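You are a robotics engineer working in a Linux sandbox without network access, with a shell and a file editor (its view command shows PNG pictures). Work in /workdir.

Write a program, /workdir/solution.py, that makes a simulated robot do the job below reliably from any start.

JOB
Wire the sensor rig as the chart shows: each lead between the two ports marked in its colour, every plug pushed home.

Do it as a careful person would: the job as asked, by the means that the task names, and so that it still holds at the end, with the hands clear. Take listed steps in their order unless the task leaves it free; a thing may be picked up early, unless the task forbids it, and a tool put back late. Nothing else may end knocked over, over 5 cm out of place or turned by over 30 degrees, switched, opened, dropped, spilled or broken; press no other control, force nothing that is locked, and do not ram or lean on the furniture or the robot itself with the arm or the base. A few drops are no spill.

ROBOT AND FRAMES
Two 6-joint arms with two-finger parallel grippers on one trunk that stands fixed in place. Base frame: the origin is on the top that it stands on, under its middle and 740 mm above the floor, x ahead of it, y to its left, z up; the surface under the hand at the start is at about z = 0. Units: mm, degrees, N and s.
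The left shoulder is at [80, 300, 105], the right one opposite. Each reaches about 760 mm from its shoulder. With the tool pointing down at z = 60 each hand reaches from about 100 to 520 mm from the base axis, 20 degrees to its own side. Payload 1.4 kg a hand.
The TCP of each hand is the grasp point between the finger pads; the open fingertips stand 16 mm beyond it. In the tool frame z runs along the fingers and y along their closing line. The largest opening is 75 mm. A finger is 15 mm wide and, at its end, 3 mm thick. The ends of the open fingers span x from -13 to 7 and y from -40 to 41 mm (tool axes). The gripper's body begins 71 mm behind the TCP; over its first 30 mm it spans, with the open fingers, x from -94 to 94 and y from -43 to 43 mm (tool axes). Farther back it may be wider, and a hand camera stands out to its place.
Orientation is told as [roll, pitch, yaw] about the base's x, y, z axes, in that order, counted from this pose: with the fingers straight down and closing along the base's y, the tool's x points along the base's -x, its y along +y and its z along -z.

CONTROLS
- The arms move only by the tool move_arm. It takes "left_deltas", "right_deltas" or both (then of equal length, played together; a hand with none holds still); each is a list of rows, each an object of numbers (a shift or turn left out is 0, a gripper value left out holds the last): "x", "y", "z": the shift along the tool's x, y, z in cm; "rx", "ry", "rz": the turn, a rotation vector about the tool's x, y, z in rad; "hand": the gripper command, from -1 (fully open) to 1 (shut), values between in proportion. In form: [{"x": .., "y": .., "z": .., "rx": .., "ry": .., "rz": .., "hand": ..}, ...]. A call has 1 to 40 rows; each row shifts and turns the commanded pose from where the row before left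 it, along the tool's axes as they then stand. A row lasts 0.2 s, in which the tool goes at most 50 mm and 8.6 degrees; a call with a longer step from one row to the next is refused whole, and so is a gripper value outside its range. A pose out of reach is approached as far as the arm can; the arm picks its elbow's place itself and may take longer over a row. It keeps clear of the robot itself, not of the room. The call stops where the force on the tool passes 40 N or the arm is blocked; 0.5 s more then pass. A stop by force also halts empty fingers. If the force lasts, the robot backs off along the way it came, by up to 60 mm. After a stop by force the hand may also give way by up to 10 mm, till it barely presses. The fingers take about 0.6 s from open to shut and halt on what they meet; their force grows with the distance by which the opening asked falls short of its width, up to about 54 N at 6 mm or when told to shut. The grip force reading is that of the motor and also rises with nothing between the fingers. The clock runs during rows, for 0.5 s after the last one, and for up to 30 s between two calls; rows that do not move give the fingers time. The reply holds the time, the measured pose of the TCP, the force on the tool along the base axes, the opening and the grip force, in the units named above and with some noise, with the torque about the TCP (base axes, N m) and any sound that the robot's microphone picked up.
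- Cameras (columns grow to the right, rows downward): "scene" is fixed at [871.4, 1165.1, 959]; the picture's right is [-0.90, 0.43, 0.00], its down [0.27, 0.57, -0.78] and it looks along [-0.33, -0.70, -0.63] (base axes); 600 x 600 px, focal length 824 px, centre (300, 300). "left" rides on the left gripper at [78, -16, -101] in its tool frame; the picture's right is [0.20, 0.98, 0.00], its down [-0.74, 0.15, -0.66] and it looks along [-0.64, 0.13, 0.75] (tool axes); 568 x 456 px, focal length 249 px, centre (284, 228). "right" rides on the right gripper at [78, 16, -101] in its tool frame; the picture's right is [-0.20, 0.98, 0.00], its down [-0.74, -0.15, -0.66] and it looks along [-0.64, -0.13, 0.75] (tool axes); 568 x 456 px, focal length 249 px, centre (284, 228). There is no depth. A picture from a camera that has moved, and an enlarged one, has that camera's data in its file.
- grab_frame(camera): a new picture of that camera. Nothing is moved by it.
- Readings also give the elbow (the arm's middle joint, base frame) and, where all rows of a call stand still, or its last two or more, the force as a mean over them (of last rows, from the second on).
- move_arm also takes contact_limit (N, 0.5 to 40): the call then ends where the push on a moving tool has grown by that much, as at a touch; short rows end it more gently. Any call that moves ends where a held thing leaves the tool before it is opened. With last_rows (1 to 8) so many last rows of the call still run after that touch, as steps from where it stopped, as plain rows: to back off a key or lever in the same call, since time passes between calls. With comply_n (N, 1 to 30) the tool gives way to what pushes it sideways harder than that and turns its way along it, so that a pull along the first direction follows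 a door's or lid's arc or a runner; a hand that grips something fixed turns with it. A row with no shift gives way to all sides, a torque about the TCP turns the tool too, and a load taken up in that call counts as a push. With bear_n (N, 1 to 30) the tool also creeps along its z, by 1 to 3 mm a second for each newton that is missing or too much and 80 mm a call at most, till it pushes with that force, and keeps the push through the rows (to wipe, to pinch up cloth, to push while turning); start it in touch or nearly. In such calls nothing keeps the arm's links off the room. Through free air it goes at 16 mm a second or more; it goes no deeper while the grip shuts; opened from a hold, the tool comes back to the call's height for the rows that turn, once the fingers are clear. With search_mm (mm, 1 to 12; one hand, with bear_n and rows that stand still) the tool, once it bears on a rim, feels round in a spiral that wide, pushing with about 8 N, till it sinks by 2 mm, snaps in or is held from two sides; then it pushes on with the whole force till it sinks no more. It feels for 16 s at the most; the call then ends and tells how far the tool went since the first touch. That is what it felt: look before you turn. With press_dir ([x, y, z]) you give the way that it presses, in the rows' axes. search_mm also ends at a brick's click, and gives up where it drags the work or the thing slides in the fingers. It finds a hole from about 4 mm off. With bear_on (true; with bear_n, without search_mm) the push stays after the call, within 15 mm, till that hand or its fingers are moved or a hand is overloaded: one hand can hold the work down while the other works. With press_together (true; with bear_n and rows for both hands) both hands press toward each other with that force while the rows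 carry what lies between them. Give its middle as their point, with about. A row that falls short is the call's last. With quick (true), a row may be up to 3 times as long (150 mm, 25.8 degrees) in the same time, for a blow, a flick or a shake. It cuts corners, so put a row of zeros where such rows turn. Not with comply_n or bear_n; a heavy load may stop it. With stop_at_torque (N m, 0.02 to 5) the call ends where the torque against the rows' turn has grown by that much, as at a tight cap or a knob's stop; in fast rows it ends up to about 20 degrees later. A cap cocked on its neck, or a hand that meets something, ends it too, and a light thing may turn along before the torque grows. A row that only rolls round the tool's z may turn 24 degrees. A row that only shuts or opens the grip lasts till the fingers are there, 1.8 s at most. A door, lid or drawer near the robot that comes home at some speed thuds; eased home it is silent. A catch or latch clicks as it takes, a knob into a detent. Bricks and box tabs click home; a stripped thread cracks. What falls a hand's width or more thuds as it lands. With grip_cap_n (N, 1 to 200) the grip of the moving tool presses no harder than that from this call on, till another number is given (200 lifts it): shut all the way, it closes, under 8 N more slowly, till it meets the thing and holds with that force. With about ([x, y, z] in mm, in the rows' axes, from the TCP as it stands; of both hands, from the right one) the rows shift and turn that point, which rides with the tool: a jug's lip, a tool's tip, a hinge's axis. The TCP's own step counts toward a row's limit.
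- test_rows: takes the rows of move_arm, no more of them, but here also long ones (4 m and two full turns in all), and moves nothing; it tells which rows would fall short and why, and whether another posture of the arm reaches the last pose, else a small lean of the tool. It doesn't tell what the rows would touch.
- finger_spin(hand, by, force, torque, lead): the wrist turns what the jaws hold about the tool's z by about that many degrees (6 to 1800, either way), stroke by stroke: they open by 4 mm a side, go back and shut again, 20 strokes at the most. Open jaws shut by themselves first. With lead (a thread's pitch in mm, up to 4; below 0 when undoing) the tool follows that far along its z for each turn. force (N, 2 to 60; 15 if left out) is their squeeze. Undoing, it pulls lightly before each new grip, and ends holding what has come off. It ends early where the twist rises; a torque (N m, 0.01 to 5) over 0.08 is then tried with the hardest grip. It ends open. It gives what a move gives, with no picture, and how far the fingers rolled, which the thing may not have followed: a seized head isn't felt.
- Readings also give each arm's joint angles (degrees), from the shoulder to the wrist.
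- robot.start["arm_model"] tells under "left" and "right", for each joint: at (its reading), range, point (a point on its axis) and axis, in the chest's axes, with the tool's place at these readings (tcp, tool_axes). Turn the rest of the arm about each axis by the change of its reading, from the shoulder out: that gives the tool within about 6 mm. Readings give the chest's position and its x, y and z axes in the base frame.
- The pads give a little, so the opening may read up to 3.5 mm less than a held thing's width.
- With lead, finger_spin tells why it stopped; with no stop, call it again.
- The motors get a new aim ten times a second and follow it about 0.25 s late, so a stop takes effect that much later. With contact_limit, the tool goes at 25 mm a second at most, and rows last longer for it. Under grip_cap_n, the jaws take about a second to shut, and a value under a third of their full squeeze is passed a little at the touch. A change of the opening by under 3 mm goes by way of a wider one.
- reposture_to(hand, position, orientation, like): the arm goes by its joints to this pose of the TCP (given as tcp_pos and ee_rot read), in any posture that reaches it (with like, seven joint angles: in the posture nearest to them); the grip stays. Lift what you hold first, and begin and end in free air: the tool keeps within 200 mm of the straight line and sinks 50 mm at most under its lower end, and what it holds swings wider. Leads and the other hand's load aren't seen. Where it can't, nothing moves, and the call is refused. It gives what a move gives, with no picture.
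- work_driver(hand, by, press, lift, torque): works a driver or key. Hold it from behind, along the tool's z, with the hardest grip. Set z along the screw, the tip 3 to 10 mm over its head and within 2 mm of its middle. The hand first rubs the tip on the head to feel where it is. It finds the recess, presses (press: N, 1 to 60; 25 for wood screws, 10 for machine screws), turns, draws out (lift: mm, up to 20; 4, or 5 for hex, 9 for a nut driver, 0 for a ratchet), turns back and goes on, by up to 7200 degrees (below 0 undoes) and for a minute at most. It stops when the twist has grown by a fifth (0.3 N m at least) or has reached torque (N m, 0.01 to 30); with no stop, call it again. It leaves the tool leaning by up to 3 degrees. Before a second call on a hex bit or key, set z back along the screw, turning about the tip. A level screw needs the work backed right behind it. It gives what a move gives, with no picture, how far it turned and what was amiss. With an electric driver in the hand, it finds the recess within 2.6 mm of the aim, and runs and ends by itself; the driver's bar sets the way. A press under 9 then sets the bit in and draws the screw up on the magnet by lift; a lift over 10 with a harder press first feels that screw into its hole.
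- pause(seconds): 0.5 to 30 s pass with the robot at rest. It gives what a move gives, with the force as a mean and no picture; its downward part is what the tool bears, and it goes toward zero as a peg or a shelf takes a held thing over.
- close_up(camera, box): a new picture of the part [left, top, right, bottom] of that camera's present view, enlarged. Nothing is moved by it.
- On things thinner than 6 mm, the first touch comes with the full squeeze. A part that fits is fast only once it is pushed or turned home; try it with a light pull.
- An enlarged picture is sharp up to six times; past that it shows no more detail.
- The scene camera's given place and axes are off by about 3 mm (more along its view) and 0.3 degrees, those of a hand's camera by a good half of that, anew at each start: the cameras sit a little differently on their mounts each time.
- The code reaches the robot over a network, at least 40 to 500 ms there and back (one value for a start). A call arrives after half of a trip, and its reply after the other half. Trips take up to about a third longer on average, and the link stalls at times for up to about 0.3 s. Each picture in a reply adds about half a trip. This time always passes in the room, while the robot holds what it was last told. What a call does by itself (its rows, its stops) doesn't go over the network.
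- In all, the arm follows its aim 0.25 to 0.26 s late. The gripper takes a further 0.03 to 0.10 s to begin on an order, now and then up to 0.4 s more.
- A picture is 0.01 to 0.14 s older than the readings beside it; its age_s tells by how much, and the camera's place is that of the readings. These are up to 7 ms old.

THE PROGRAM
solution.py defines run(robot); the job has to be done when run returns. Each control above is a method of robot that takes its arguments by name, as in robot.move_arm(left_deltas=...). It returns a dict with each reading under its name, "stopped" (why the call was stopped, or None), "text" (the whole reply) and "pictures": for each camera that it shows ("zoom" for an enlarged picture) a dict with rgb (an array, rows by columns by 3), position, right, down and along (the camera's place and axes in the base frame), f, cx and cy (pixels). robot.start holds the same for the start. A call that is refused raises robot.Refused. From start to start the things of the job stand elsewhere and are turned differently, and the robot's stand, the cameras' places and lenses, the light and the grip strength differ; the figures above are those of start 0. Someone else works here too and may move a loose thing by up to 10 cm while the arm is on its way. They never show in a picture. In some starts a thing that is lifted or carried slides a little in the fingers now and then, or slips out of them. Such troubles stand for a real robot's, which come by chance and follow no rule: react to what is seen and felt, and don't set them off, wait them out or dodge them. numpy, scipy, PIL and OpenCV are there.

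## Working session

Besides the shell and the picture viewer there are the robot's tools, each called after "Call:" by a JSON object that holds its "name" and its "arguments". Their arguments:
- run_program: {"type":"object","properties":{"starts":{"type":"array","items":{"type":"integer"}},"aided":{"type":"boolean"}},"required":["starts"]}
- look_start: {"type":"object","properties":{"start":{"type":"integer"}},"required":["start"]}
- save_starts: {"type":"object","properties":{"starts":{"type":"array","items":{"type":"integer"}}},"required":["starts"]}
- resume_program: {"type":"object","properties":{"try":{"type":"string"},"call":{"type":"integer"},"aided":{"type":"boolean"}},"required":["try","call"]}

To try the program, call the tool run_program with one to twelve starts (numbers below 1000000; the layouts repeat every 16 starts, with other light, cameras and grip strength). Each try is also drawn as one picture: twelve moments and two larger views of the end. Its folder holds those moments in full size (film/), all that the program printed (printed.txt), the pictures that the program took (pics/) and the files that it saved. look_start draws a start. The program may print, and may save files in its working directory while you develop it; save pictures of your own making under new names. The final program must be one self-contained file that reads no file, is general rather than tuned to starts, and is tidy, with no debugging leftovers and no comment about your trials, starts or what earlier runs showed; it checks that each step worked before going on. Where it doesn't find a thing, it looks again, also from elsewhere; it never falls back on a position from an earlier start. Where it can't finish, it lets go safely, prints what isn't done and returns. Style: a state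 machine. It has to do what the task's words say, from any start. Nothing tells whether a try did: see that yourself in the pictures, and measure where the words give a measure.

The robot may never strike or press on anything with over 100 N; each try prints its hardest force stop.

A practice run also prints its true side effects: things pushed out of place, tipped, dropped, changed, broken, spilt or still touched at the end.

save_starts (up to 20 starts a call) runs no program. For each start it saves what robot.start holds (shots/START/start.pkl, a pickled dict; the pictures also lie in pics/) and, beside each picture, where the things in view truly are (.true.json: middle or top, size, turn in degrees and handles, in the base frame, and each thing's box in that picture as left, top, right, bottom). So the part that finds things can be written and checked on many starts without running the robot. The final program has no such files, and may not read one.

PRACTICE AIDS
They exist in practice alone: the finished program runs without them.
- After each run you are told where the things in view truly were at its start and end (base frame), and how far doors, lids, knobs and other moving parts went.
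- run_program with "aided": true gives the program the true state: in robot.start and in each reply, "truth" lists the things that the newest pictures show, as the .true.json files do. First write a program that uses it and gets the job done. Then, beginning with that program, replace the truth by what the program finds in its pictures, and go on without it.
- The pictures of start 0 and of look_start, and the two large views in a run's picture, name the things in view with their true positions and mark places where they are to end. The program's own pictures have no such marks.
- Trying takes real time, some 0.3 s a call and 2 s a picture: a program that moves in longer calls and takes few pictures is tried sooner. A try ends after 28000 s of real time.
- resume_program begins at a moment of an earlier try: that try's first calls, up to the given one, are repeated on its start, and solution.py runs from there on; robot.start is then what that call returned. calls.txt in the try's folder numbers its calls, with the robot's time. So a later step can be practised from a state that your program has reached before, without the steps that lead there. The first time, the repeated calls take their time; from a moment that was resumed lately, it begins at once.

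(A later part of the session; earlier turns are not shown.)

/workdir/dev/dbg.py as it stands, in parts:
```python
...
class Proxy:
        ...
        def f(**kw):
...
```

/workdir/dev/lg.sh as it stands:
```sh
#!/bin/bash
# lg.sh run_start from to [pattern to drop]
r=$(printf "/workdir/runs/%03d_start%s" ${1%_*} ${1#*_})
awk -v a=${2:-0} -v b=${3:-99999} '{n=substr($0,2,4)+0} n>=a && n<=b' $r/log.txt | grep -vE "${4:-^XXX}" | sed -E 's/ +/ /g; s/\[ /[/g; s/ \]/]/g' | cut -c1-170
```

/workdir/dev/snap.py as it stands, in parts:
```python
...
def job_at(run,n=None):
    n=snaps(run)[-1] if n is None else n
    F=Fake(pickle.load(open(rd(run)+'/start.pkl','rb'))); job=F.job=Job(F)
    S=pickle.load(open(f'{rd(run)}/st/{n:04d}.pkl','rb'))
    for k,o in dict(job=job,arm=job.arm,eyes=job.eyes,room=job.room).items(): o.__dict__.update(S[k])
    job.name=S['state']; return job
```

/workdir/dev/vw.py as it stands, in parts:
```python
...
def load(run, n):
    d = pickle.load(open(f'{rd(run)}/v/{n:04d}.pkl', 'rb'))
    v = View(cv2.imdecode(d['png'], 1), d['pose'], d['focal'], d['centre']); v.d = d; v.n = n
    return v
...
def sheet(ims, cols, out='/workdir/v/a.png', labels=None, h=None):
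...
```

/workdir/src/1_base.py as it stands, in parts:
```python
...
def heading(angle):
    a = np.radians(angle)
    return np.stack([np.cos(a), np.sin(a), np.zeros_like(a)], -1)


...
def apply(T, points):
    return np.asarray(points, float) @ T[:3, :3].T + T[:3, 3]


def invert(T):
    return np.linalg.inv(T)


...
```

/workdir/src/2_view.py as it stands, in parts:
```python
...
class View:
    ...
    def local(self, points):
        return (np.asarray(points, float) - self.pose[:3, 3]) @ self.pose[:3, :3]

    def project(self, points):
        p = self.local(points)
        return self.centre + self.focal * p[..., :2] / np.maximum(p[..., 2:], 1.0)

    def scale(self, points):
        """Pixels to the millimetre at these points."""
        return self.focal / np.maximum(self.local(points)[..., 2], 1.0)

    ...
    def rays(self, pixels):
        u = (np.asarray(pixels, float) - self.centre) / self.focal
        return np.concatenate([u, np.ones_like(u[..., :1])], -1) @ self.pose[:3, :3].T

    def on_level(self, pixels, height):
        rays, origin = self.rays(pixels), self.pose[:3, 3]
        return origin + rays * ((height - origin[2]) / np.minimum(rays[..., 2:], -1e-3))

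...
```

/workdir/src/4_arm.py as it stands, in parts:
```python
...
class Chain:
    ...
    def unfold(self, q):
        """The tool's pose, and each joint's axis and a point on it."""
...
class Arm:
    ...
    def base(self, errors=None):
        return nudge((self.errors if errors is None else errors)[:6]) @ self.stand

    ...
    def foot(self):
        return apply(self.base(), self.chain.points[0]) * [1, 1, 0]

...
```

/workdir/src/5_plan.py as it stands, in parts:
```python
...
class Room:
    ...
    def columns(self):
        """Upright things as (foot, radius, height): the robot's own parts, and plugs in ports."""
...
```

View /workdir/v/a.png

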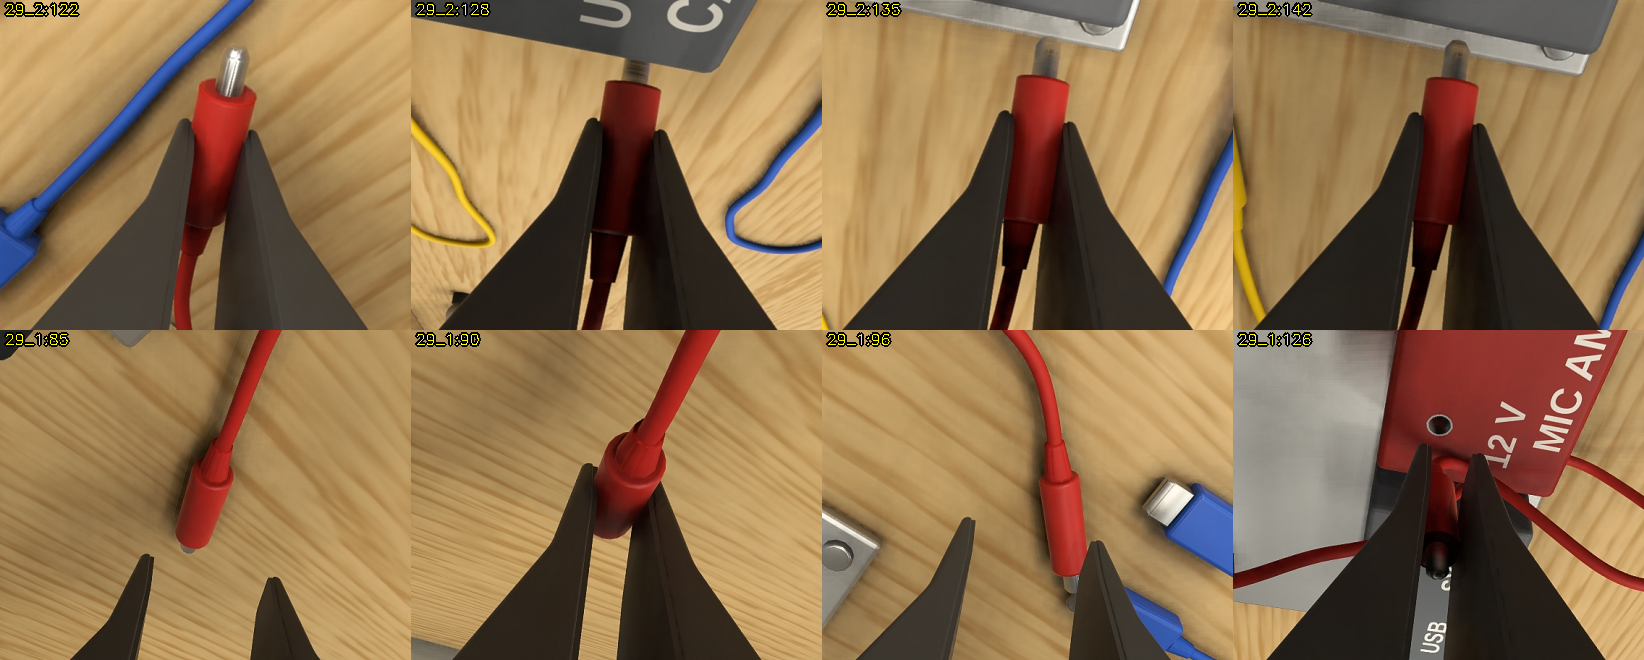

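```bash
cd /workdir; dev/lg.sh 29_2 190 400 'learn|ports|spots|  grasp|grip' | cut -c1-150 | tail -42; echo; dev/lg.sh 29_5 162 181 'learn|ports|spots|grip' | cut -c1-200;  dev/lg.sh 29_5 194 400 'learn|ports|spots|  grasp|grip|move|stroke' | cut -c1-150
```

```text
[197 366.1] loose v197 q 0.85 [157.7 -177.4 7.8] az -91 el -1 roll -0 (0.2s) T dz 0.7 dxy [-0. 6.] tilt 89.4/90
[198 369.2] move [158. -172.5 19.3] az -79 el 14 roll -0 err [-0.9 0.7 -0.3] 0.5deg o 29.60 
[200 372.0] move [157.9 -172.5 54.3] az -79 el 14 roll -0 err [-1.6 1.8 -3.1] 0.6deg o 12.40 tip [166. -220.4 39.4]
[201 372.0] held v201 q 1.00 phi 75>75.0 c [3.1 0.6 12.6] tip [46.6 0.6 24.2] o 12.40 (0.7s) T dz -0.2 dxy [1. 6.] tilt 88.9/90
[201 372.0] STATE turn green 4
[201 372.0] stroke ((153, -78, 180), 18.0, 52, '[188.2 -78.6 59.6] az 180 el -25 roll 0') (0.1s)
[202 378.1] move [198.1 -78.6 59.7] az 180 el -25 roll -0 err [-2.2 0.6 -0.] 0.5deg o 12.40 tip [163.6 -77.6 18.3]
[204 383.5] move [163.3 -78.6 76.1] az 180 el -25 roll -0 err [1.1 -1.3 -2.] 0.8deg LEAN o 13.40 tip [133. -79.5 32.1]
[206 386.6] move [188.1 -78.6 81.1] az 180 el -25 roll -0 err [-0.1 -0.5 -2.1] 0.8deg o 12.70 tip [180.1 -78.7 21.3]
[207 386.6] held v207 q 1.00 phi 44>40.5 c [3.1 0.4 11.7] tip [32.3 0.4 45.9] o 12.70 (0.6s) T dz 0.2 dxy [1. 8.] tilt 14.5/17
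[207 386.6] STATE turn green 4
[207 386.6] stroke ((153, -78, 180), 18.0, 50, '[188.5 -78.4 63.9] az 180 el 0 roll 0') (0.1s)
[208 389.7] move [198.4 -78.4 64.1] az 180 el 0 roll -0 err [-2.1 -0.8 -0.3] 0.4deg o 12.70 tip [164.2 -78.6 17.7]
[210 394.5] move [170.5 -78.4 73.9] az 180 el 0 roll -0 err [2.1 -0.7 -2.4] 0.9deg LEAN o 13.40 tip [141. -79. 25.1]
[212 397.2] move [188.4 -78.4 78.9] az 180 el 0 roll -0 err [0.1 -1.4 -2.2] 0.7deg o 12.70 tip [171.9 -79.3 21.7]
[213 397.2] held v213 q 1.00 phi 20>24.9 c [1.1 0.3 12.2] tip [20.1 0.3 53.] o 12.70 (0.6s) T dz 3.0 dxy [-1. 9.] tilt 24.1/25
[213 397.2] STATE line_up green 4
[214 401.5] move [68.3 43.1 106.6] az -158 el -25 roll -0 err [-1.2 -0.5 0.2] 0.5deg o 12.70 tip [70.3 44.6 50.3]
[215 401.5] held v215 q 1.00 phi 25>28.6 c [0.5 0.6 13.1] tip [22. 0.6 52.6] o 12.70 (0.6s) T dz 0.3 dxy [1. 10.] tilt 3.8/1
[215 401.5] port [([1.0, 1.1], 0.85)]
[216 404.0] move [67.1 42.9 100.5] az -158 el -29 roll -0 err [-1. -0.1 0.5] 0.4deg o 12.70 tip [71. 45.6 44.2]
[217 405.1] move [67.1 42.9 100.5] az -158 el -29 roll -0 err [-0.4 -1.3 -1.4] 0.5deg o 12.70 tip [71.6 44.3 42.3]
[218 406.2] move [67.1 42.9 100.5] az -158 el -29 roll -0 err [-0.2 -1.2 -1.4] 0.5deg o 12.70 tip [71.8 44.4 42.3]
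[218 406.2] STATE push green 4
[219 411.3] STOPPED row 1: it sank and bears again, or is held from two sides
[219 411.3] seek (24.0, 5.0) True tip [-0.4 1.1 -19.]
[220 415.4] heard snap
[221 416.7] move [67.6 41. 92.7] az -156 el -32 roll 3 err [0. 1.7 -17.2] 4.5deg o 12.70 tip [73.9 45.9 18.9]
[222 417.8] press (28.0,) None tip [1.9 2.2 -19.7]
[222 417.8] STATE release green 4
[224 420.6] move [67.7 43.8 147.] az -157 el -30 roll 0 err [0.1 -1.6 -3.7] 0.6deg o 26.80 tip [74.2 44.9 86.6]
[224 420.6] STATE choose green 4
[225 420.6] STATE search yellow 1
[227 420.6] loose v227 q 0.92 [-222.4 -6.8 5.5] az 10 el -2 roll -0 (0.2s) T dz -0.6 dxy [3. 12.] tilt 88.4/90
[227 420.6] STATE pick yellow 7
[228 429.5] move [-223.2 -7. 51.2] az 10 el -7 roll 0 err [-1. -1.8 1.] 0.3deg o 26.80 
[229 429.5] loose v229 q 0.95 [-221.1 -5.8 6.6] az 9 el -2 roll -0 (0.2s) T dz 0.6 dxy [4. 13.] tilt 88.4/90
[230 432.4] move [-221.9 -6. 17.3] az 9 el -7 roll 0 err [0. -2.6 0.3] 0.4deg o 26.80 
[231 433.5] move [-221.9 -6. 17.3] az 9 el -7 roll 0 err [0.3 -2.3 0.2] 0.4deg o 26.80 
[233 436.3] move [-221.9 -6. 52.3] az 9 el -7 roll 0 err [-0.1 -1.5 -1.7] 0.5deg o 9.70 tip [-192.5 -2.8 38.9]
[234 436.3] held v234 q 0.97 phi 95>95.1 c [4.2 0.6 11.4] tip [33.1 0.6 8.8] o 9.70 (0.7s) T dz 0.1 dxy [4. 14.] tilt 88.6/90
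[234 436.3] STATE turn yellow 7

[162 258.9] loose v162 q 0.96 [202.4 -138.7 7.] az -170 el -1 roll 0 (0.2s) T dz -0.1 dxy [-9. 5.] tilt 89.1/90
[162 258.9] grasp ('[195.6 -138.4 16.6] az -166 el -21 roll -10', 30.0, 61, False) (0.4s)
[163 258.9] loose v163 q 0.96 [209.8 -178.2 7.1] az -169 el -1 roll 0 (0.1s) T dz -0.1 dxy [-8. 5.] tilt 89.0/90
[163 258.9] grasp ('[212.3 -177.3 16.8] az 155 el 5 roll 9', 23.0, 50, True) (0.4s)
[163 258.9] STATE pick green 9
[163 258.9] grasp ('[212.3 -177.3 16.8] az 155 el 5 roll 9', 23.0, 50, True) (0.3s)
[164 267.7] SHORT left hand out of reach, approached as far as the arm can row 25 (row 25: the arm would meet the robot's body; short by 5.0 mm and 2.0 degrees)
[164 267.7] STATE back_off green 9
[165 269.0] move [209.4 -146.7 191.3] az 167 el 2 roll 10 err [2.2 -8.8 -1.1] 2.2deg o 23.10 
[166 269.9] move [218.6 -151.7 190.] az 165 el 1 roll 11 err [-5.7 -4.6 -0.1] 1.5deg o 23.10 
[167 270.9] STATE search green 9
[168 273.9] move [183. -198.2 139.6] az -142 el -15 roll -0 err [0.4 -7.3 0.3] 2.6deg o 30.40 
[170 273.9] loose v170 q 0.96 [209.7 -177.3 7.7] az -170 el -2 roll -0 (0.2s) T dz 0.3 dxy [-8. 6.] tilt 87.7/90
[170 273.9] grasp ('[207.9 -177.8 18.2] az 155 el 9 roll 9', 30.0, 48, True) (0.3s)
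[170 273.9] STATE pick green 9
[170 273.9] grasp ('[207.9 -177.8 18.2] az 155 el 9 roll 9', 30.0, 48, True) (0.3s)
[171 279.0] move [205.4 -183. 52.7] az 155 el 9 roll 9 err [1. -8.6 1.8] 2.2deg o 30.40 
[172 279.0] loose v172 q 0.92 [211.9 -176.7 8.] az -169 el -2 roll 0 (0.2s) T dz 0.6 dxy [-6. 6.] tilt 88.1/90
[172 279.0] grasp ('[210.2 -177.3 18.4] az 156 el 9 roll 9', 23.0, 56, True) (0.3s)
[173 281.6] move [210.2 -177.3 18.5] az 156 el 9 roll 9 err [-0.6 -2.3 8.6] 3.1deg o 23.60 
[174 282.5] move [210.2 -177.3 18.5] az 156 el 9 roll 9 err [-0.6 -2.3 8.5] 3.1deg o 23.60 
[177 285.6] move [207.8 -182.4 53.] az 156 el 9 roll 9 err [0.3 -4.2 -0.4] 2.6deg o 22.90 
[177 285.6] STATE search green 9
[178 287.0] SHORT left hand out of reach, approached as far as the arm can row 3 (row 3: the arm would meet the robot's body; short by 29.0 mm and 0.0 degrees)
[178 287.0] STATE back_off green 9
[179 287.9] SHORT left hand out of reach, approached as far as the arm can row 1 (row 1: the arm would meet the robot's body; short by 15.0 mm and 0.0 degrees)
[180 289.1] STOPPED stopped: the arm was blocked (forearm on the robot's body)
[180 289.1] STATE back_off green 9
[181 290.4] move [204.6 -195.2 157.9] az 161 el 6 roll 8 err [1.1 0. -1.6] 0.1deg o 22.90 
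[194 306.1] held v194 q 1.00 phi 110>110.7 c [3.1 0.7 10.5] tip [45.2 0.7 -5.4] o 12.40 (0.6s) T dz 0.6 dxy [-8. 6.] tilt 89.7/91
[194 306.1] STATE lay_down green 9
[194 306.1] laydown [299.3 -260.9 18.8] az -171 el -21 roll 0 (0.1s)
[195 308.6] SHORT left hand out of reach, approached as far as the arm can row 3 (row 3: the arm would meet the robot's body; short by 38.0 mm and 3.0
[195 308.6] STATE back_off green 9
[199 311.7] held v199 q 1.00 phi 111>113.4 c [3.6 0.4 10.7] tip [44.9 0.4 -7.2] o 12.40 (0.6s) T dz 0.7 dxy [-9. 6.] tilt 94.5/93
[199 311.7] STATE lay_down green 9
[199 311.7] laydown [359.1 -240.6 19.1] az -169 el -23 roll 0 (0.1s)
[200 313.9] SHORT left hand out of reach, approached as far as the arm can row 2 (row 2: the arm would meet the robot's body; short by 30.0 mm and 2.0
[200 313.9] STATE back_off green 9
[204 317.0] held v204 q 1.00 phi 113>113.6 c [4.1 0.3 9.7] tip [45.3 0.3 -8.3] o 12.40 (0.6s) T dz 1.6 dxy [-10. 6.] tilt 94.2/93
[204 317.0] STATE lay_down green 9
[204 317.0] laydown [239.9 -20.4 18.5] az -164 el -24 roll -0 (0.1s)
[208 323.5] STATE pick green 9
[210 325.8] loose v210 q 0.28 [248. -36.8 6.9] az -152 el 1 roll 0 (0.5s) T dz 0.1 dxy [8. 9.] tilt 90.9/90
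[210 325.8] STATE search green 9
[213 329.7] loose v213 q 0.93 [232. -42.5 7.4] az -164 el -2 roll -0 (0.2s) T dz 0.1 dxy [-9. 6.] tilt 88.4/90
[213 329.7] STATE pick green 4
[215 333.8] loose v215 q 0.97 [232.1 -42.9 8.3] az -164 el -2 roll -0 (0.1s) T dz 0.9 dxy [-9. 5.] tilt 87.6/90
[220 339.5] held v220 q 1.00 phi 86>86.6 c [9.8 1. 13.8] tip [54.7 1. 16.4] o 12.30 (0.6s) T dz 1.2 dxy [-9. 5.] tilt 88.9/90
[220 339.5] STATE turn green 4
[228 352.2] held v228 q 1.00 phi 55>50.8 c [8.8 0.6 16.5] tip [43.7 0.6 45.] o 12.70 (0.6s) T dz 0.3 dxy [-9. 5.] tilt 13.3/16
[228 352.2] STATE turn green 4
[234 363.1] held v234 q 1.00 phi 20>22.9 c [4.6 0.2 19.3] tip [22.1 0.2 60.7] o 12.60 (0.7s) T dz 3.2 dxy [-11. 5.] tilt 20.7/22
[234 363.1] STATE line_up green 4
[236 366.6] held v236 q 1.00 phi 23>21.7 c [5.6 -0. 17.6] tip [22.2 -0. 59.4] o 12.60 (0.6s) T dz 2.5 dxy [-13. 3.] tilt 1.9/1
[236 366.6] port [([1.1, 0.6], 0.87)]
[239 370.6] STATE push green 4
[240 388.1] seek (24.0, 5.0) False tip [4.5 2. 1.7]
[241 389.1] STOPPED row 2: the force on the tool changed by as much as was asked
[241 389.1] press (1.0,) None tip [4.2 0.6 3.1]
[242 390.4] STATE line_up green 4
[244 391.8] held v244 q 1.00 phi 22>24.9 c [5. 0.1 19.1] tip [23.9 0.1 59.9] o 12.60 (0.6s) T dz 1.2 dxy [-13. 4.] tilt 3.0/4
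[244 391.8] port [([0.3, 0.7], 0.89)]
[247 396.6] STATE push green 4
[248 405.5] heard snap
[248 405.5] STOPPED row 1: it sank and bears again, or is held from two sides
[248 405.5] seek (24.0, 5.0) True tip [-0.7 1.3 -29.1]
[248 405.5] STATE release green 4
[250 407.9] STATE choose green 4
[251 407.9] STATE search green 9
[261 421.2] loose v261 q 0.96 [211. -130.4 7.8] az -79 el -1 roll 0 (0.2s) T dz 0.6 dxy [-11. 3.] tilt 89.0/90
[261 421.2] STATE pick green 9
[263 425.0] loose v263 q 0.97 [213.5 -129.8 8.2] az -80 el -2 roll 0 (0.2s) T dz 0.8 dxy [-8. 4.] tilt 88.2/90
[267 429.8] held v267 q 1.00 phi 85>87.2 c [1.4 0.9 10.5] tip [46.3 0.9 12.7] o 12.50 (0.7s) T dz 0.8 dxy [-9. 4.] tilt 90.5/90
[267 429.8] STATE turn green 9
```

```bash
cd /workdir; python3 -c "
import sys; sys.path.insert(0,'dev')
from vw import *
fs=sorted(glob.glob('runs/029_start5/film_*.jpg'))[:4]+sorted(glob.glob('runs/029_start2/film_*.jpg'))[-1:]
ims=[cv2.imread(f)[...,::-1] for f in fs]+[load('29_5',n).rgb for n in (169,)]
sheet(ims,3,labels=[f[-20:] for f in fs]+['169'],h=520)
"
```

```text
(no output)
```

View /workdir/v/a.png

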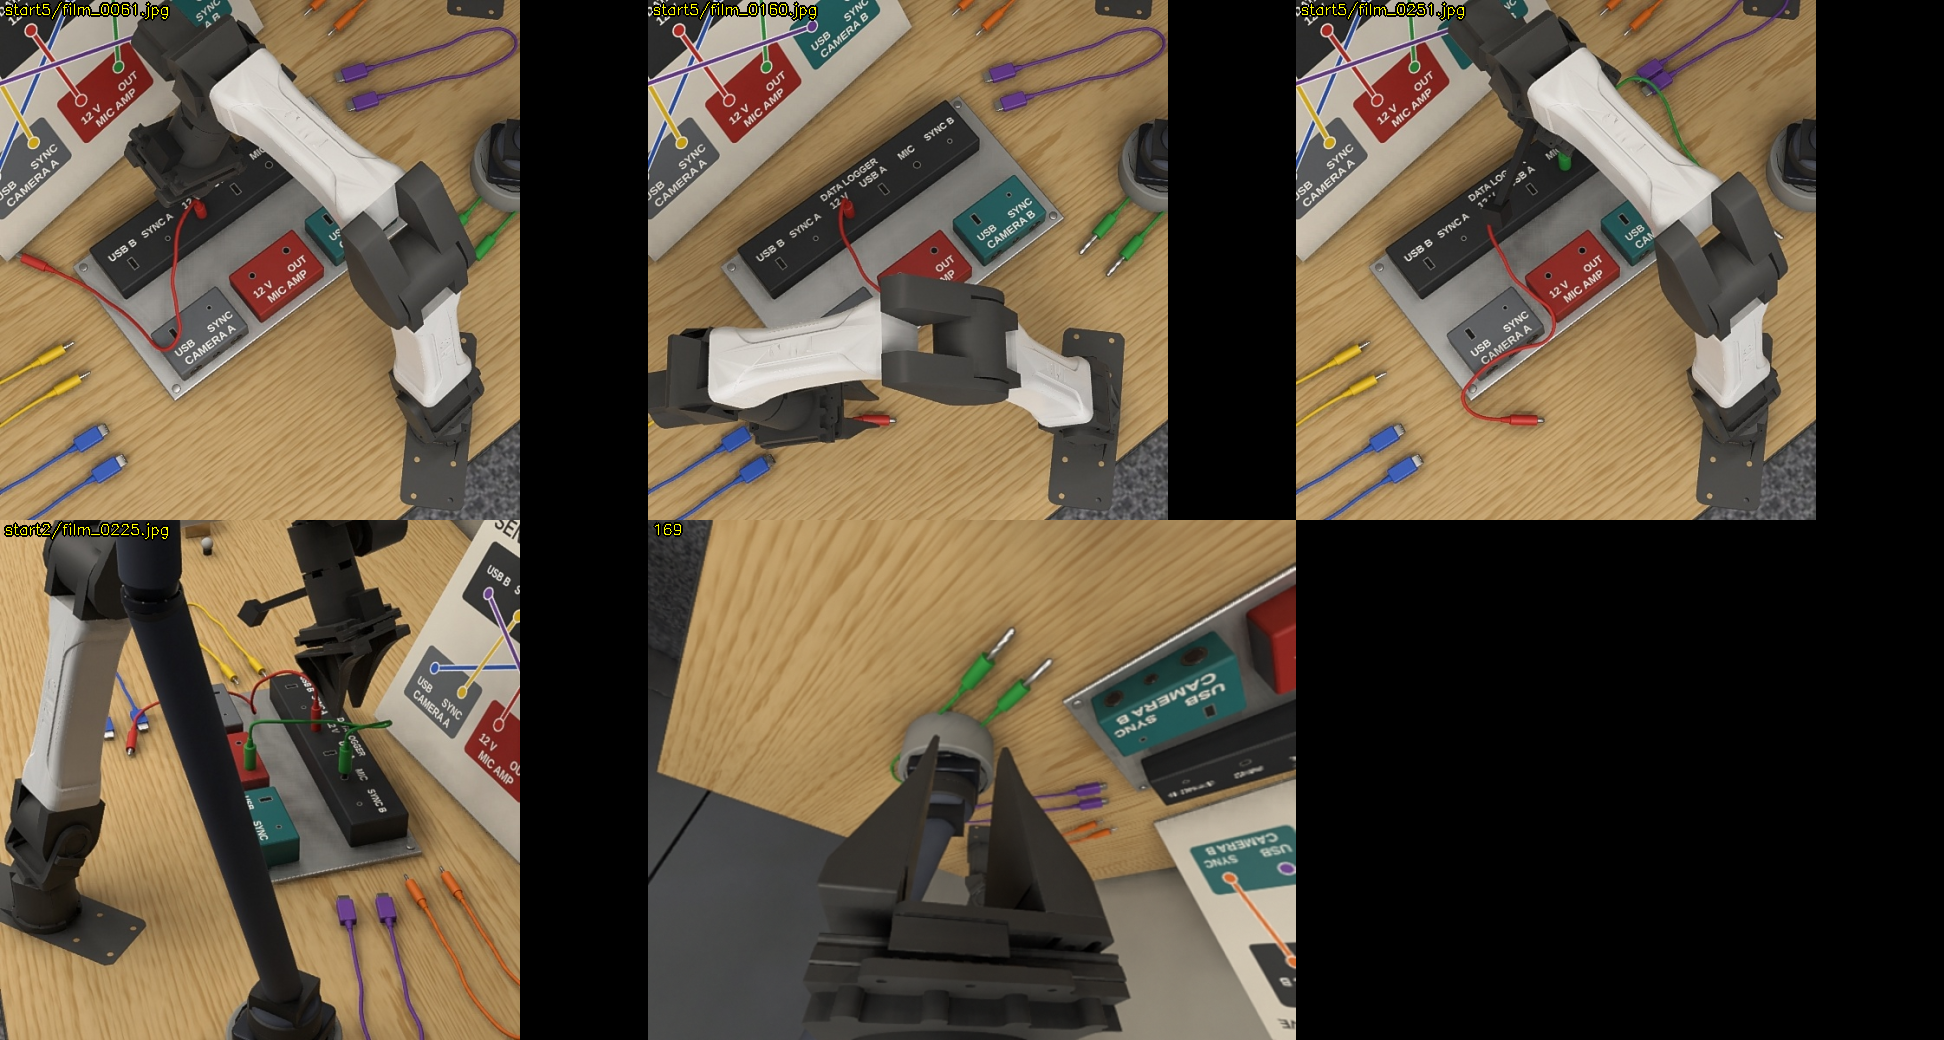

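```bash
cd /workdir/dev; cat > t_a.py <<'E'
from snap import *
j=job_at('29_5',163); A=j.arm
print('foot',A.foot(),'post',apply(A.base(),[0,0,0]),'J pts',A.chain.points.round(), A.chain.home[:3,3].round())
print([ (c[0].round(),c[1:]) for c in j.room.columns()])
for n in (164,167,177,178,180,195,200):
    try: j=job_at('29_5',n)
    except Exception as e: continue
    A=j.arm; T,ax,pts=A.chain.unfold(A.q)
    print(n,j.name,A.q.round(),'tcp',T[:3,3].round()); print('   ',[(p.round().tolist(),round(np.hypot(*p[:2]))) for p in np.vstack([pts[2:],(A.chain.wrist@(T@invert(A.chain.home))[:3,:3].T+(T@invert(A.chain.home))[:3,3])])])
v=load('29_5',169); print(v.on_level([948-648,760-520]*np.array(v.size[1]/520),30))
E
python3 t_a.py; grep -n "^ *\(164\|178\|179\|180\|195\)\b" ../runs/029_start5/calls.txt | cut -c1-400; ls /workdir/dev
```

```text
foot [  52.27 -299.94    0.  ] post [ 308.57 -132.88   -1.25] J pts [[ 60. 300.  64.]
 [ 80. 300. 105.]
 [ 80. 300. 369.]
 [ 20. 300. 614.]
 [-19. 300. 688.]
 [ 20. 264. 688.]] [ 64. 133. 688.]
[(array([  52., -300.,    0.]), (72.0, 120.0)), (array([  52., -300.,    0.]), (48.0, 170.0)), (array([ 309., -133.,   -1.]), (54.0, 75.0)), (array([ 309., -133.,   -1.]), (30.0, 900.0)), (array([565.,  34.,  -2.]), (85.0, 900.0)), (array([-24.,  45.,  40.]), (6.0, 84.0))]
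164 back_off [104. -10. 109.  81.  96. -46.] tcp [ 59.  97. 153.]
    [([67.0, 327.0, 365.0], 333), ([6.0, 83.0, 389.0], 83), ([-4.0, 44.0, 316.0], 44), ([9.0, 80.0, 280.0], 81), ([6.0, 82.0, 315.0], 82)]
167 search [106. -10.  99.  87.  96. -46.] tcp [ 48.  91. 190.]
    [([67.0, 323.0, 365.0], 330), ([-2.0, 89.0, 428.0], 89), ([-15.0, 47.0, 357.0], 49), ([-1.0, 82.0, 319.0], 82), ([-3.0, 85.0, 354.0], 85)]
177 search [119.  -9. 132.  60. 101. -46.] tcp [ 30. 117.  54.]
    [([70.0, 318.0, 366.0], 326), ([-44.0, 109.0, 283.0], 117), ([-61.0, 78.0, 207.0], 99), ([-36.0, 111.0, 175.0], 116), ([-42.0, 112.0, 210.0], 120)]
178 back_off [119. -12. 121.  74. 101. -45.] tcp [ 29. 118. 111.]
    [([77.0, 330.0, 363.0], 339), ([-45.0, 111.0, 340.0], 120), ([-63.0, 80.0, 264.0], 101), ([-37.0, 112.0, 232.0], 118), ([-43.0, 114.0, 267.0], 122)]
180 back_off [117. -14. 119.  76.  97. -40.] tcp [ 27. 126. 119.]
    [([79.0, 338.0, 362.0], 347), ([-34.0, 112.0, 354.0], 117), ([-50.0, 78.0, 279.0], 93), ([-29.0, 112.0, 245.0], 116), ([-33.0, 114.0, 280.0], 118)]
195 back_off [ 90. -12. 128.  55.  73. -33.] tcp [34. 88. 66.]
    [([60.0, 333.0, 364.0], 338), ([59.0, 86.0, 309.0], 105), ([59.0, 37.0, 241.0], 69), ([49.0, 71.0, 202.0], 86), ([59.0, 76.0, 235.0], 96)]
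200 back_off [ 92. -12. 115.  66.  71. -33.] tcp [ 22.  76. 124.]
    [([61.0, 333.0, 364.0], 338), ([54.0, 81.0, 365.0], 97), ([53.0, 29.0, 299.0], 60), ([42.0, 62.0, 260.0], 75), ([54.0, 68.0, 293.0], 86)]
[ 292.96 -130.07   30.  ]
164:164 267.7 s move_arm
178:178 287.0 s move_arm
179:179 287.9 s move_arm
180:180 289.1 s reposture_to
195:195 308.6 s move_arm
T0.png
an.py
cfg.json
dbg.py
e1.py
e2.py
e3.py
e4.py
e5.py
e6.py
e7.py
gen_cal.py
hd.py
kin.py
lg.sh
lib.py
lib2.py
probe.py
rig0.pkl
rigs.pkl
snap.py
t_a.py
t_base.py
t_cal.py
t_cal2.py
t_chart.py
t_d.py
t_f.py
t_h.py
t_k.py
t_m.py
t_o.py
t_p.py
t_plug.py
t_q.py
t_q2.py
t_r.py
t_reach.py
t_rig.py
t_s.py
vw.py
x1.py
```

```bash
cd /workdir/dev; cat > t_a.py <<'E'
from snap import *
ims=[]
for run,n in (('29_2',225),('29_5',169),('29_5',161),('29_0',19)):
    v=load(run,n); im=v.rgb.copy(); B=v.d['base']
    for z in range(0,700,50):
        ring=apply(B,heading(np.arange(0,360,10))*30+[0,0,z])
        if (v.local(ring)[:,2]>20).all(): cv2.polylines(im,[v.project(ring).astype(np.int32)],True,(255,255,0),1)
    ims.append(im)
sheet(ims,4,h=480)
import json
for s in range(16):
    S=pickle.load(open(f'/workdir/shots/{s}/start.pkl','rb')); print(s,np.round(S['pictures']['scene']['position']),round(S['pictures']['scene']['f']),end=' | ')
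E
python3 t_a.py
```

```text
0 [ 871. 1165.  959.] 824 | 1 [ -28.  506. 1392.] 747 | 2 [-623. -317.  858.] 824 | 3 [ 436. 2004. 1388.] 824 | 4 [ -92.  445. 1390.] 729 | 5 [ 167.  574. 1370.] 765 | 6 [ 148.  566. 1363.] 750 | 7 [  44.  347. 1071.] 486 | 8 [ -20.  200. 1086.] 484 | 9 [-1430.   330.  1464.] 824 | 10 [ 424. 1025.  679.] 783 | 11 [ 785. 1483. 1074.] 824 | 12 [-1062.   -75.  1080.] 824 | 13 [-140.  319. 1391.] 639 | 14 [-140. -224.  874.] 604 | 15 [-250. -421.  728.] 666 | 
```

View /workdir/v/a.png

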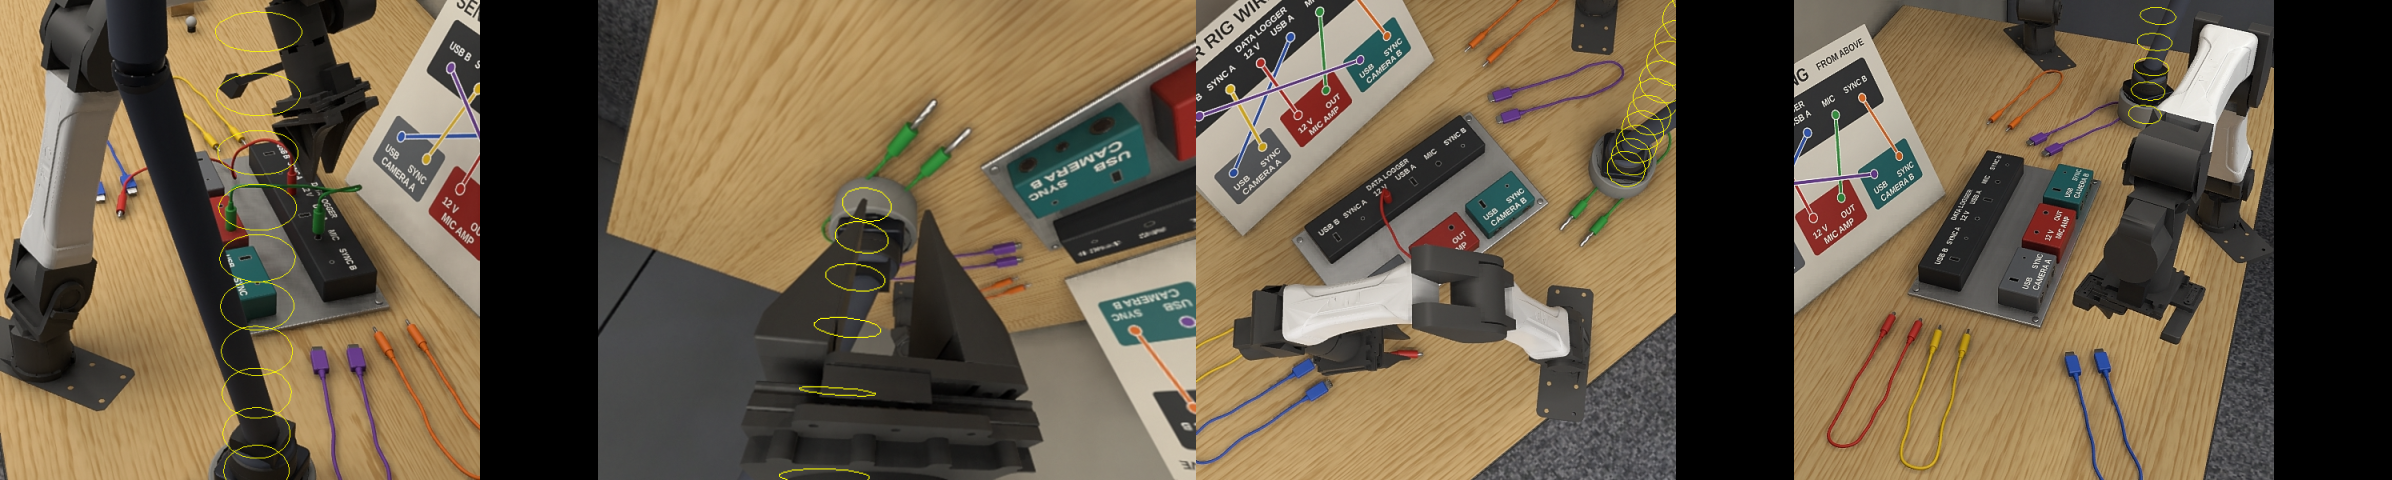

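```bash
cd /workdir/dev; cat probe.py | head -60; cat x1.py | head -50; cat > t_a.py <<'E'
from snap import *
v=load('29_2',225); B=v.d['base']; s=v.size[1]/480
for px in ((135,65),(137,0),(188,250),(250,440)):
    o=apply(invert(B),v.pose[:3,3]); d=invert(B)[:3,:3]@v.rays(np.array(px)*s); p=o-d*o[1]/d[1]; print(p, 'mm/px',s/v.scale(apply(B,p)))
E
python3 t_a.py
```

```text
import pickle, json, re
def run(robot):
    A = Arm(robot, 'left', []); B = Arm(robot, 'right', [])
    Job(robot).prepare()
    foot = A.foot()
    A.follow([A.raised(A.tool(), 150)] + A.swing(A.raised(A.tool(), 150), A.joints(frame(tool_axes(135, -10), foot + 300 * heading(-45.) + 150 * UP)), 150), rest=1)
    def rows_of(poses):
        rows, last = [], A.aim
        for P in poses:
            c = invert(last) @ P; rows.append(dict(zip(("x", "y", "z", "rx", "ry", "rz"), np.r_[c[:3, 3] / 10, turn_vector(c[:3, :3])].tolist()))); last = P
        return rows
    out = []; rng = np.random.default_rng(1)
    while len(out) < 420:
        z = rng.choice([15., 15., 50., 120.]); slew = rng.uniform(-105, 105); tilt = rng.uniform(-30, 25)
        if len(out) % 2:   # toward own foot
            az = rng.uniform(-60, 10); rs = np.arange(250, 40, -6.); azs = np.full_like(rs, az)
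        else:              # round toward the mast
            r = rng.uniform(150, 400); azs = -48 - np.arange(35) * np.degrees(6 / r) * max(1, r / 220); rs = np.full_like(azs, r)
        P = frame(tool_axes(azs + 180 + slew, tilt), foot + rs[:, None] * heading(azs) + z * UP)
        q = A.joints(P)
        if A.chain.slack(q[0]) < 2: continue
        ok = np.cumprod(np.minimum(q - A.chain.low, A.chain.high - q).min(-1) > 1).astype(bool); P = P[ok]
        poses = list(A.chain.forward(A.goal + np.linspace(0, 1, 6)[1:-1, None] * (q[0] - A.goal))) + list(P)
        rep = robot.test_rows(left_deltas=rows_of(poses))
        out.append((np.array(poses), rep['text']))
    pickle.dump(out, open('probe.pkl', 'wb')); pickle.dump(dict(robot.start), open('start.pkl', 'wb'))
import re
arm.stand = shifted(arm.stand, 4*UP); job.eyes.scene_pose = shifted(job.eyes.scene_pose, 4*UP)
kind, port = job.kind, job.port
home = job.room.seating(job.held, kind, port)
hover = shifted(home, (kind.tip + 10) * UP); job.go(hover, hover[2, 3] + 45, rest=1)
for dx, dy in [(0,0),(3,0),(-3,0),(0,3),(0,-3),(5,0),(-2,-2)]:
    job.see_held((5,3,2,.7),16)
    home = shifted(job.room.seating(job.held, kind, port), [dx,dy,0])
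    arm.line(shifted(home, (kind.tip + 4) * UP), 8.0); arm.settle(0.8, 2)
    t=PX.t
    r = robot.move_arm(left_deltas=[{"x":0.0}], bear_n=16, search_mm=6, press_dir=(-arm.tool()[2,:3]).tolist())
    arm.note(r); arm.aim, arm.goal, arm.trim = arm.read, arm.q, np.zeros(3)
    extra={k:v for k,v in r.items() if k not in PX.start and k!='truth'}
    print((dx,dy), round(PX.t-t,1), extra, r['stopped'], apply(arm.tool()@job.held, tip_of(kind))-PORTS[port])
    job.eyes.look_at('left',PORTS[port],45); print('   ',truth_near(arm.tool()@job.held), [t['centre'] for t in PX.truth['things'] if t['name']==job.colour+' plug'][:1] if isinstance(PX.truth,dict) else [t['centre'] for t in PX.truth if t['name']==job.colour+' plug'])
    arm.line(shifted(home, (kind.tip + 25) * UP), 10.0); arm.line(shifted(home, (kind.tip + 10) * UP), 10.0, rest=1)
[-154.54    0.    548.95] mm/px 0.5671054459925351
[-148.39    0.    586.66] mm/px 0.5519051613060098
[-105.06    0.    381.02] mm/px 0.6845697968776981
[-12.86   0.   102.65] mm/px 0.8858692896034305
```

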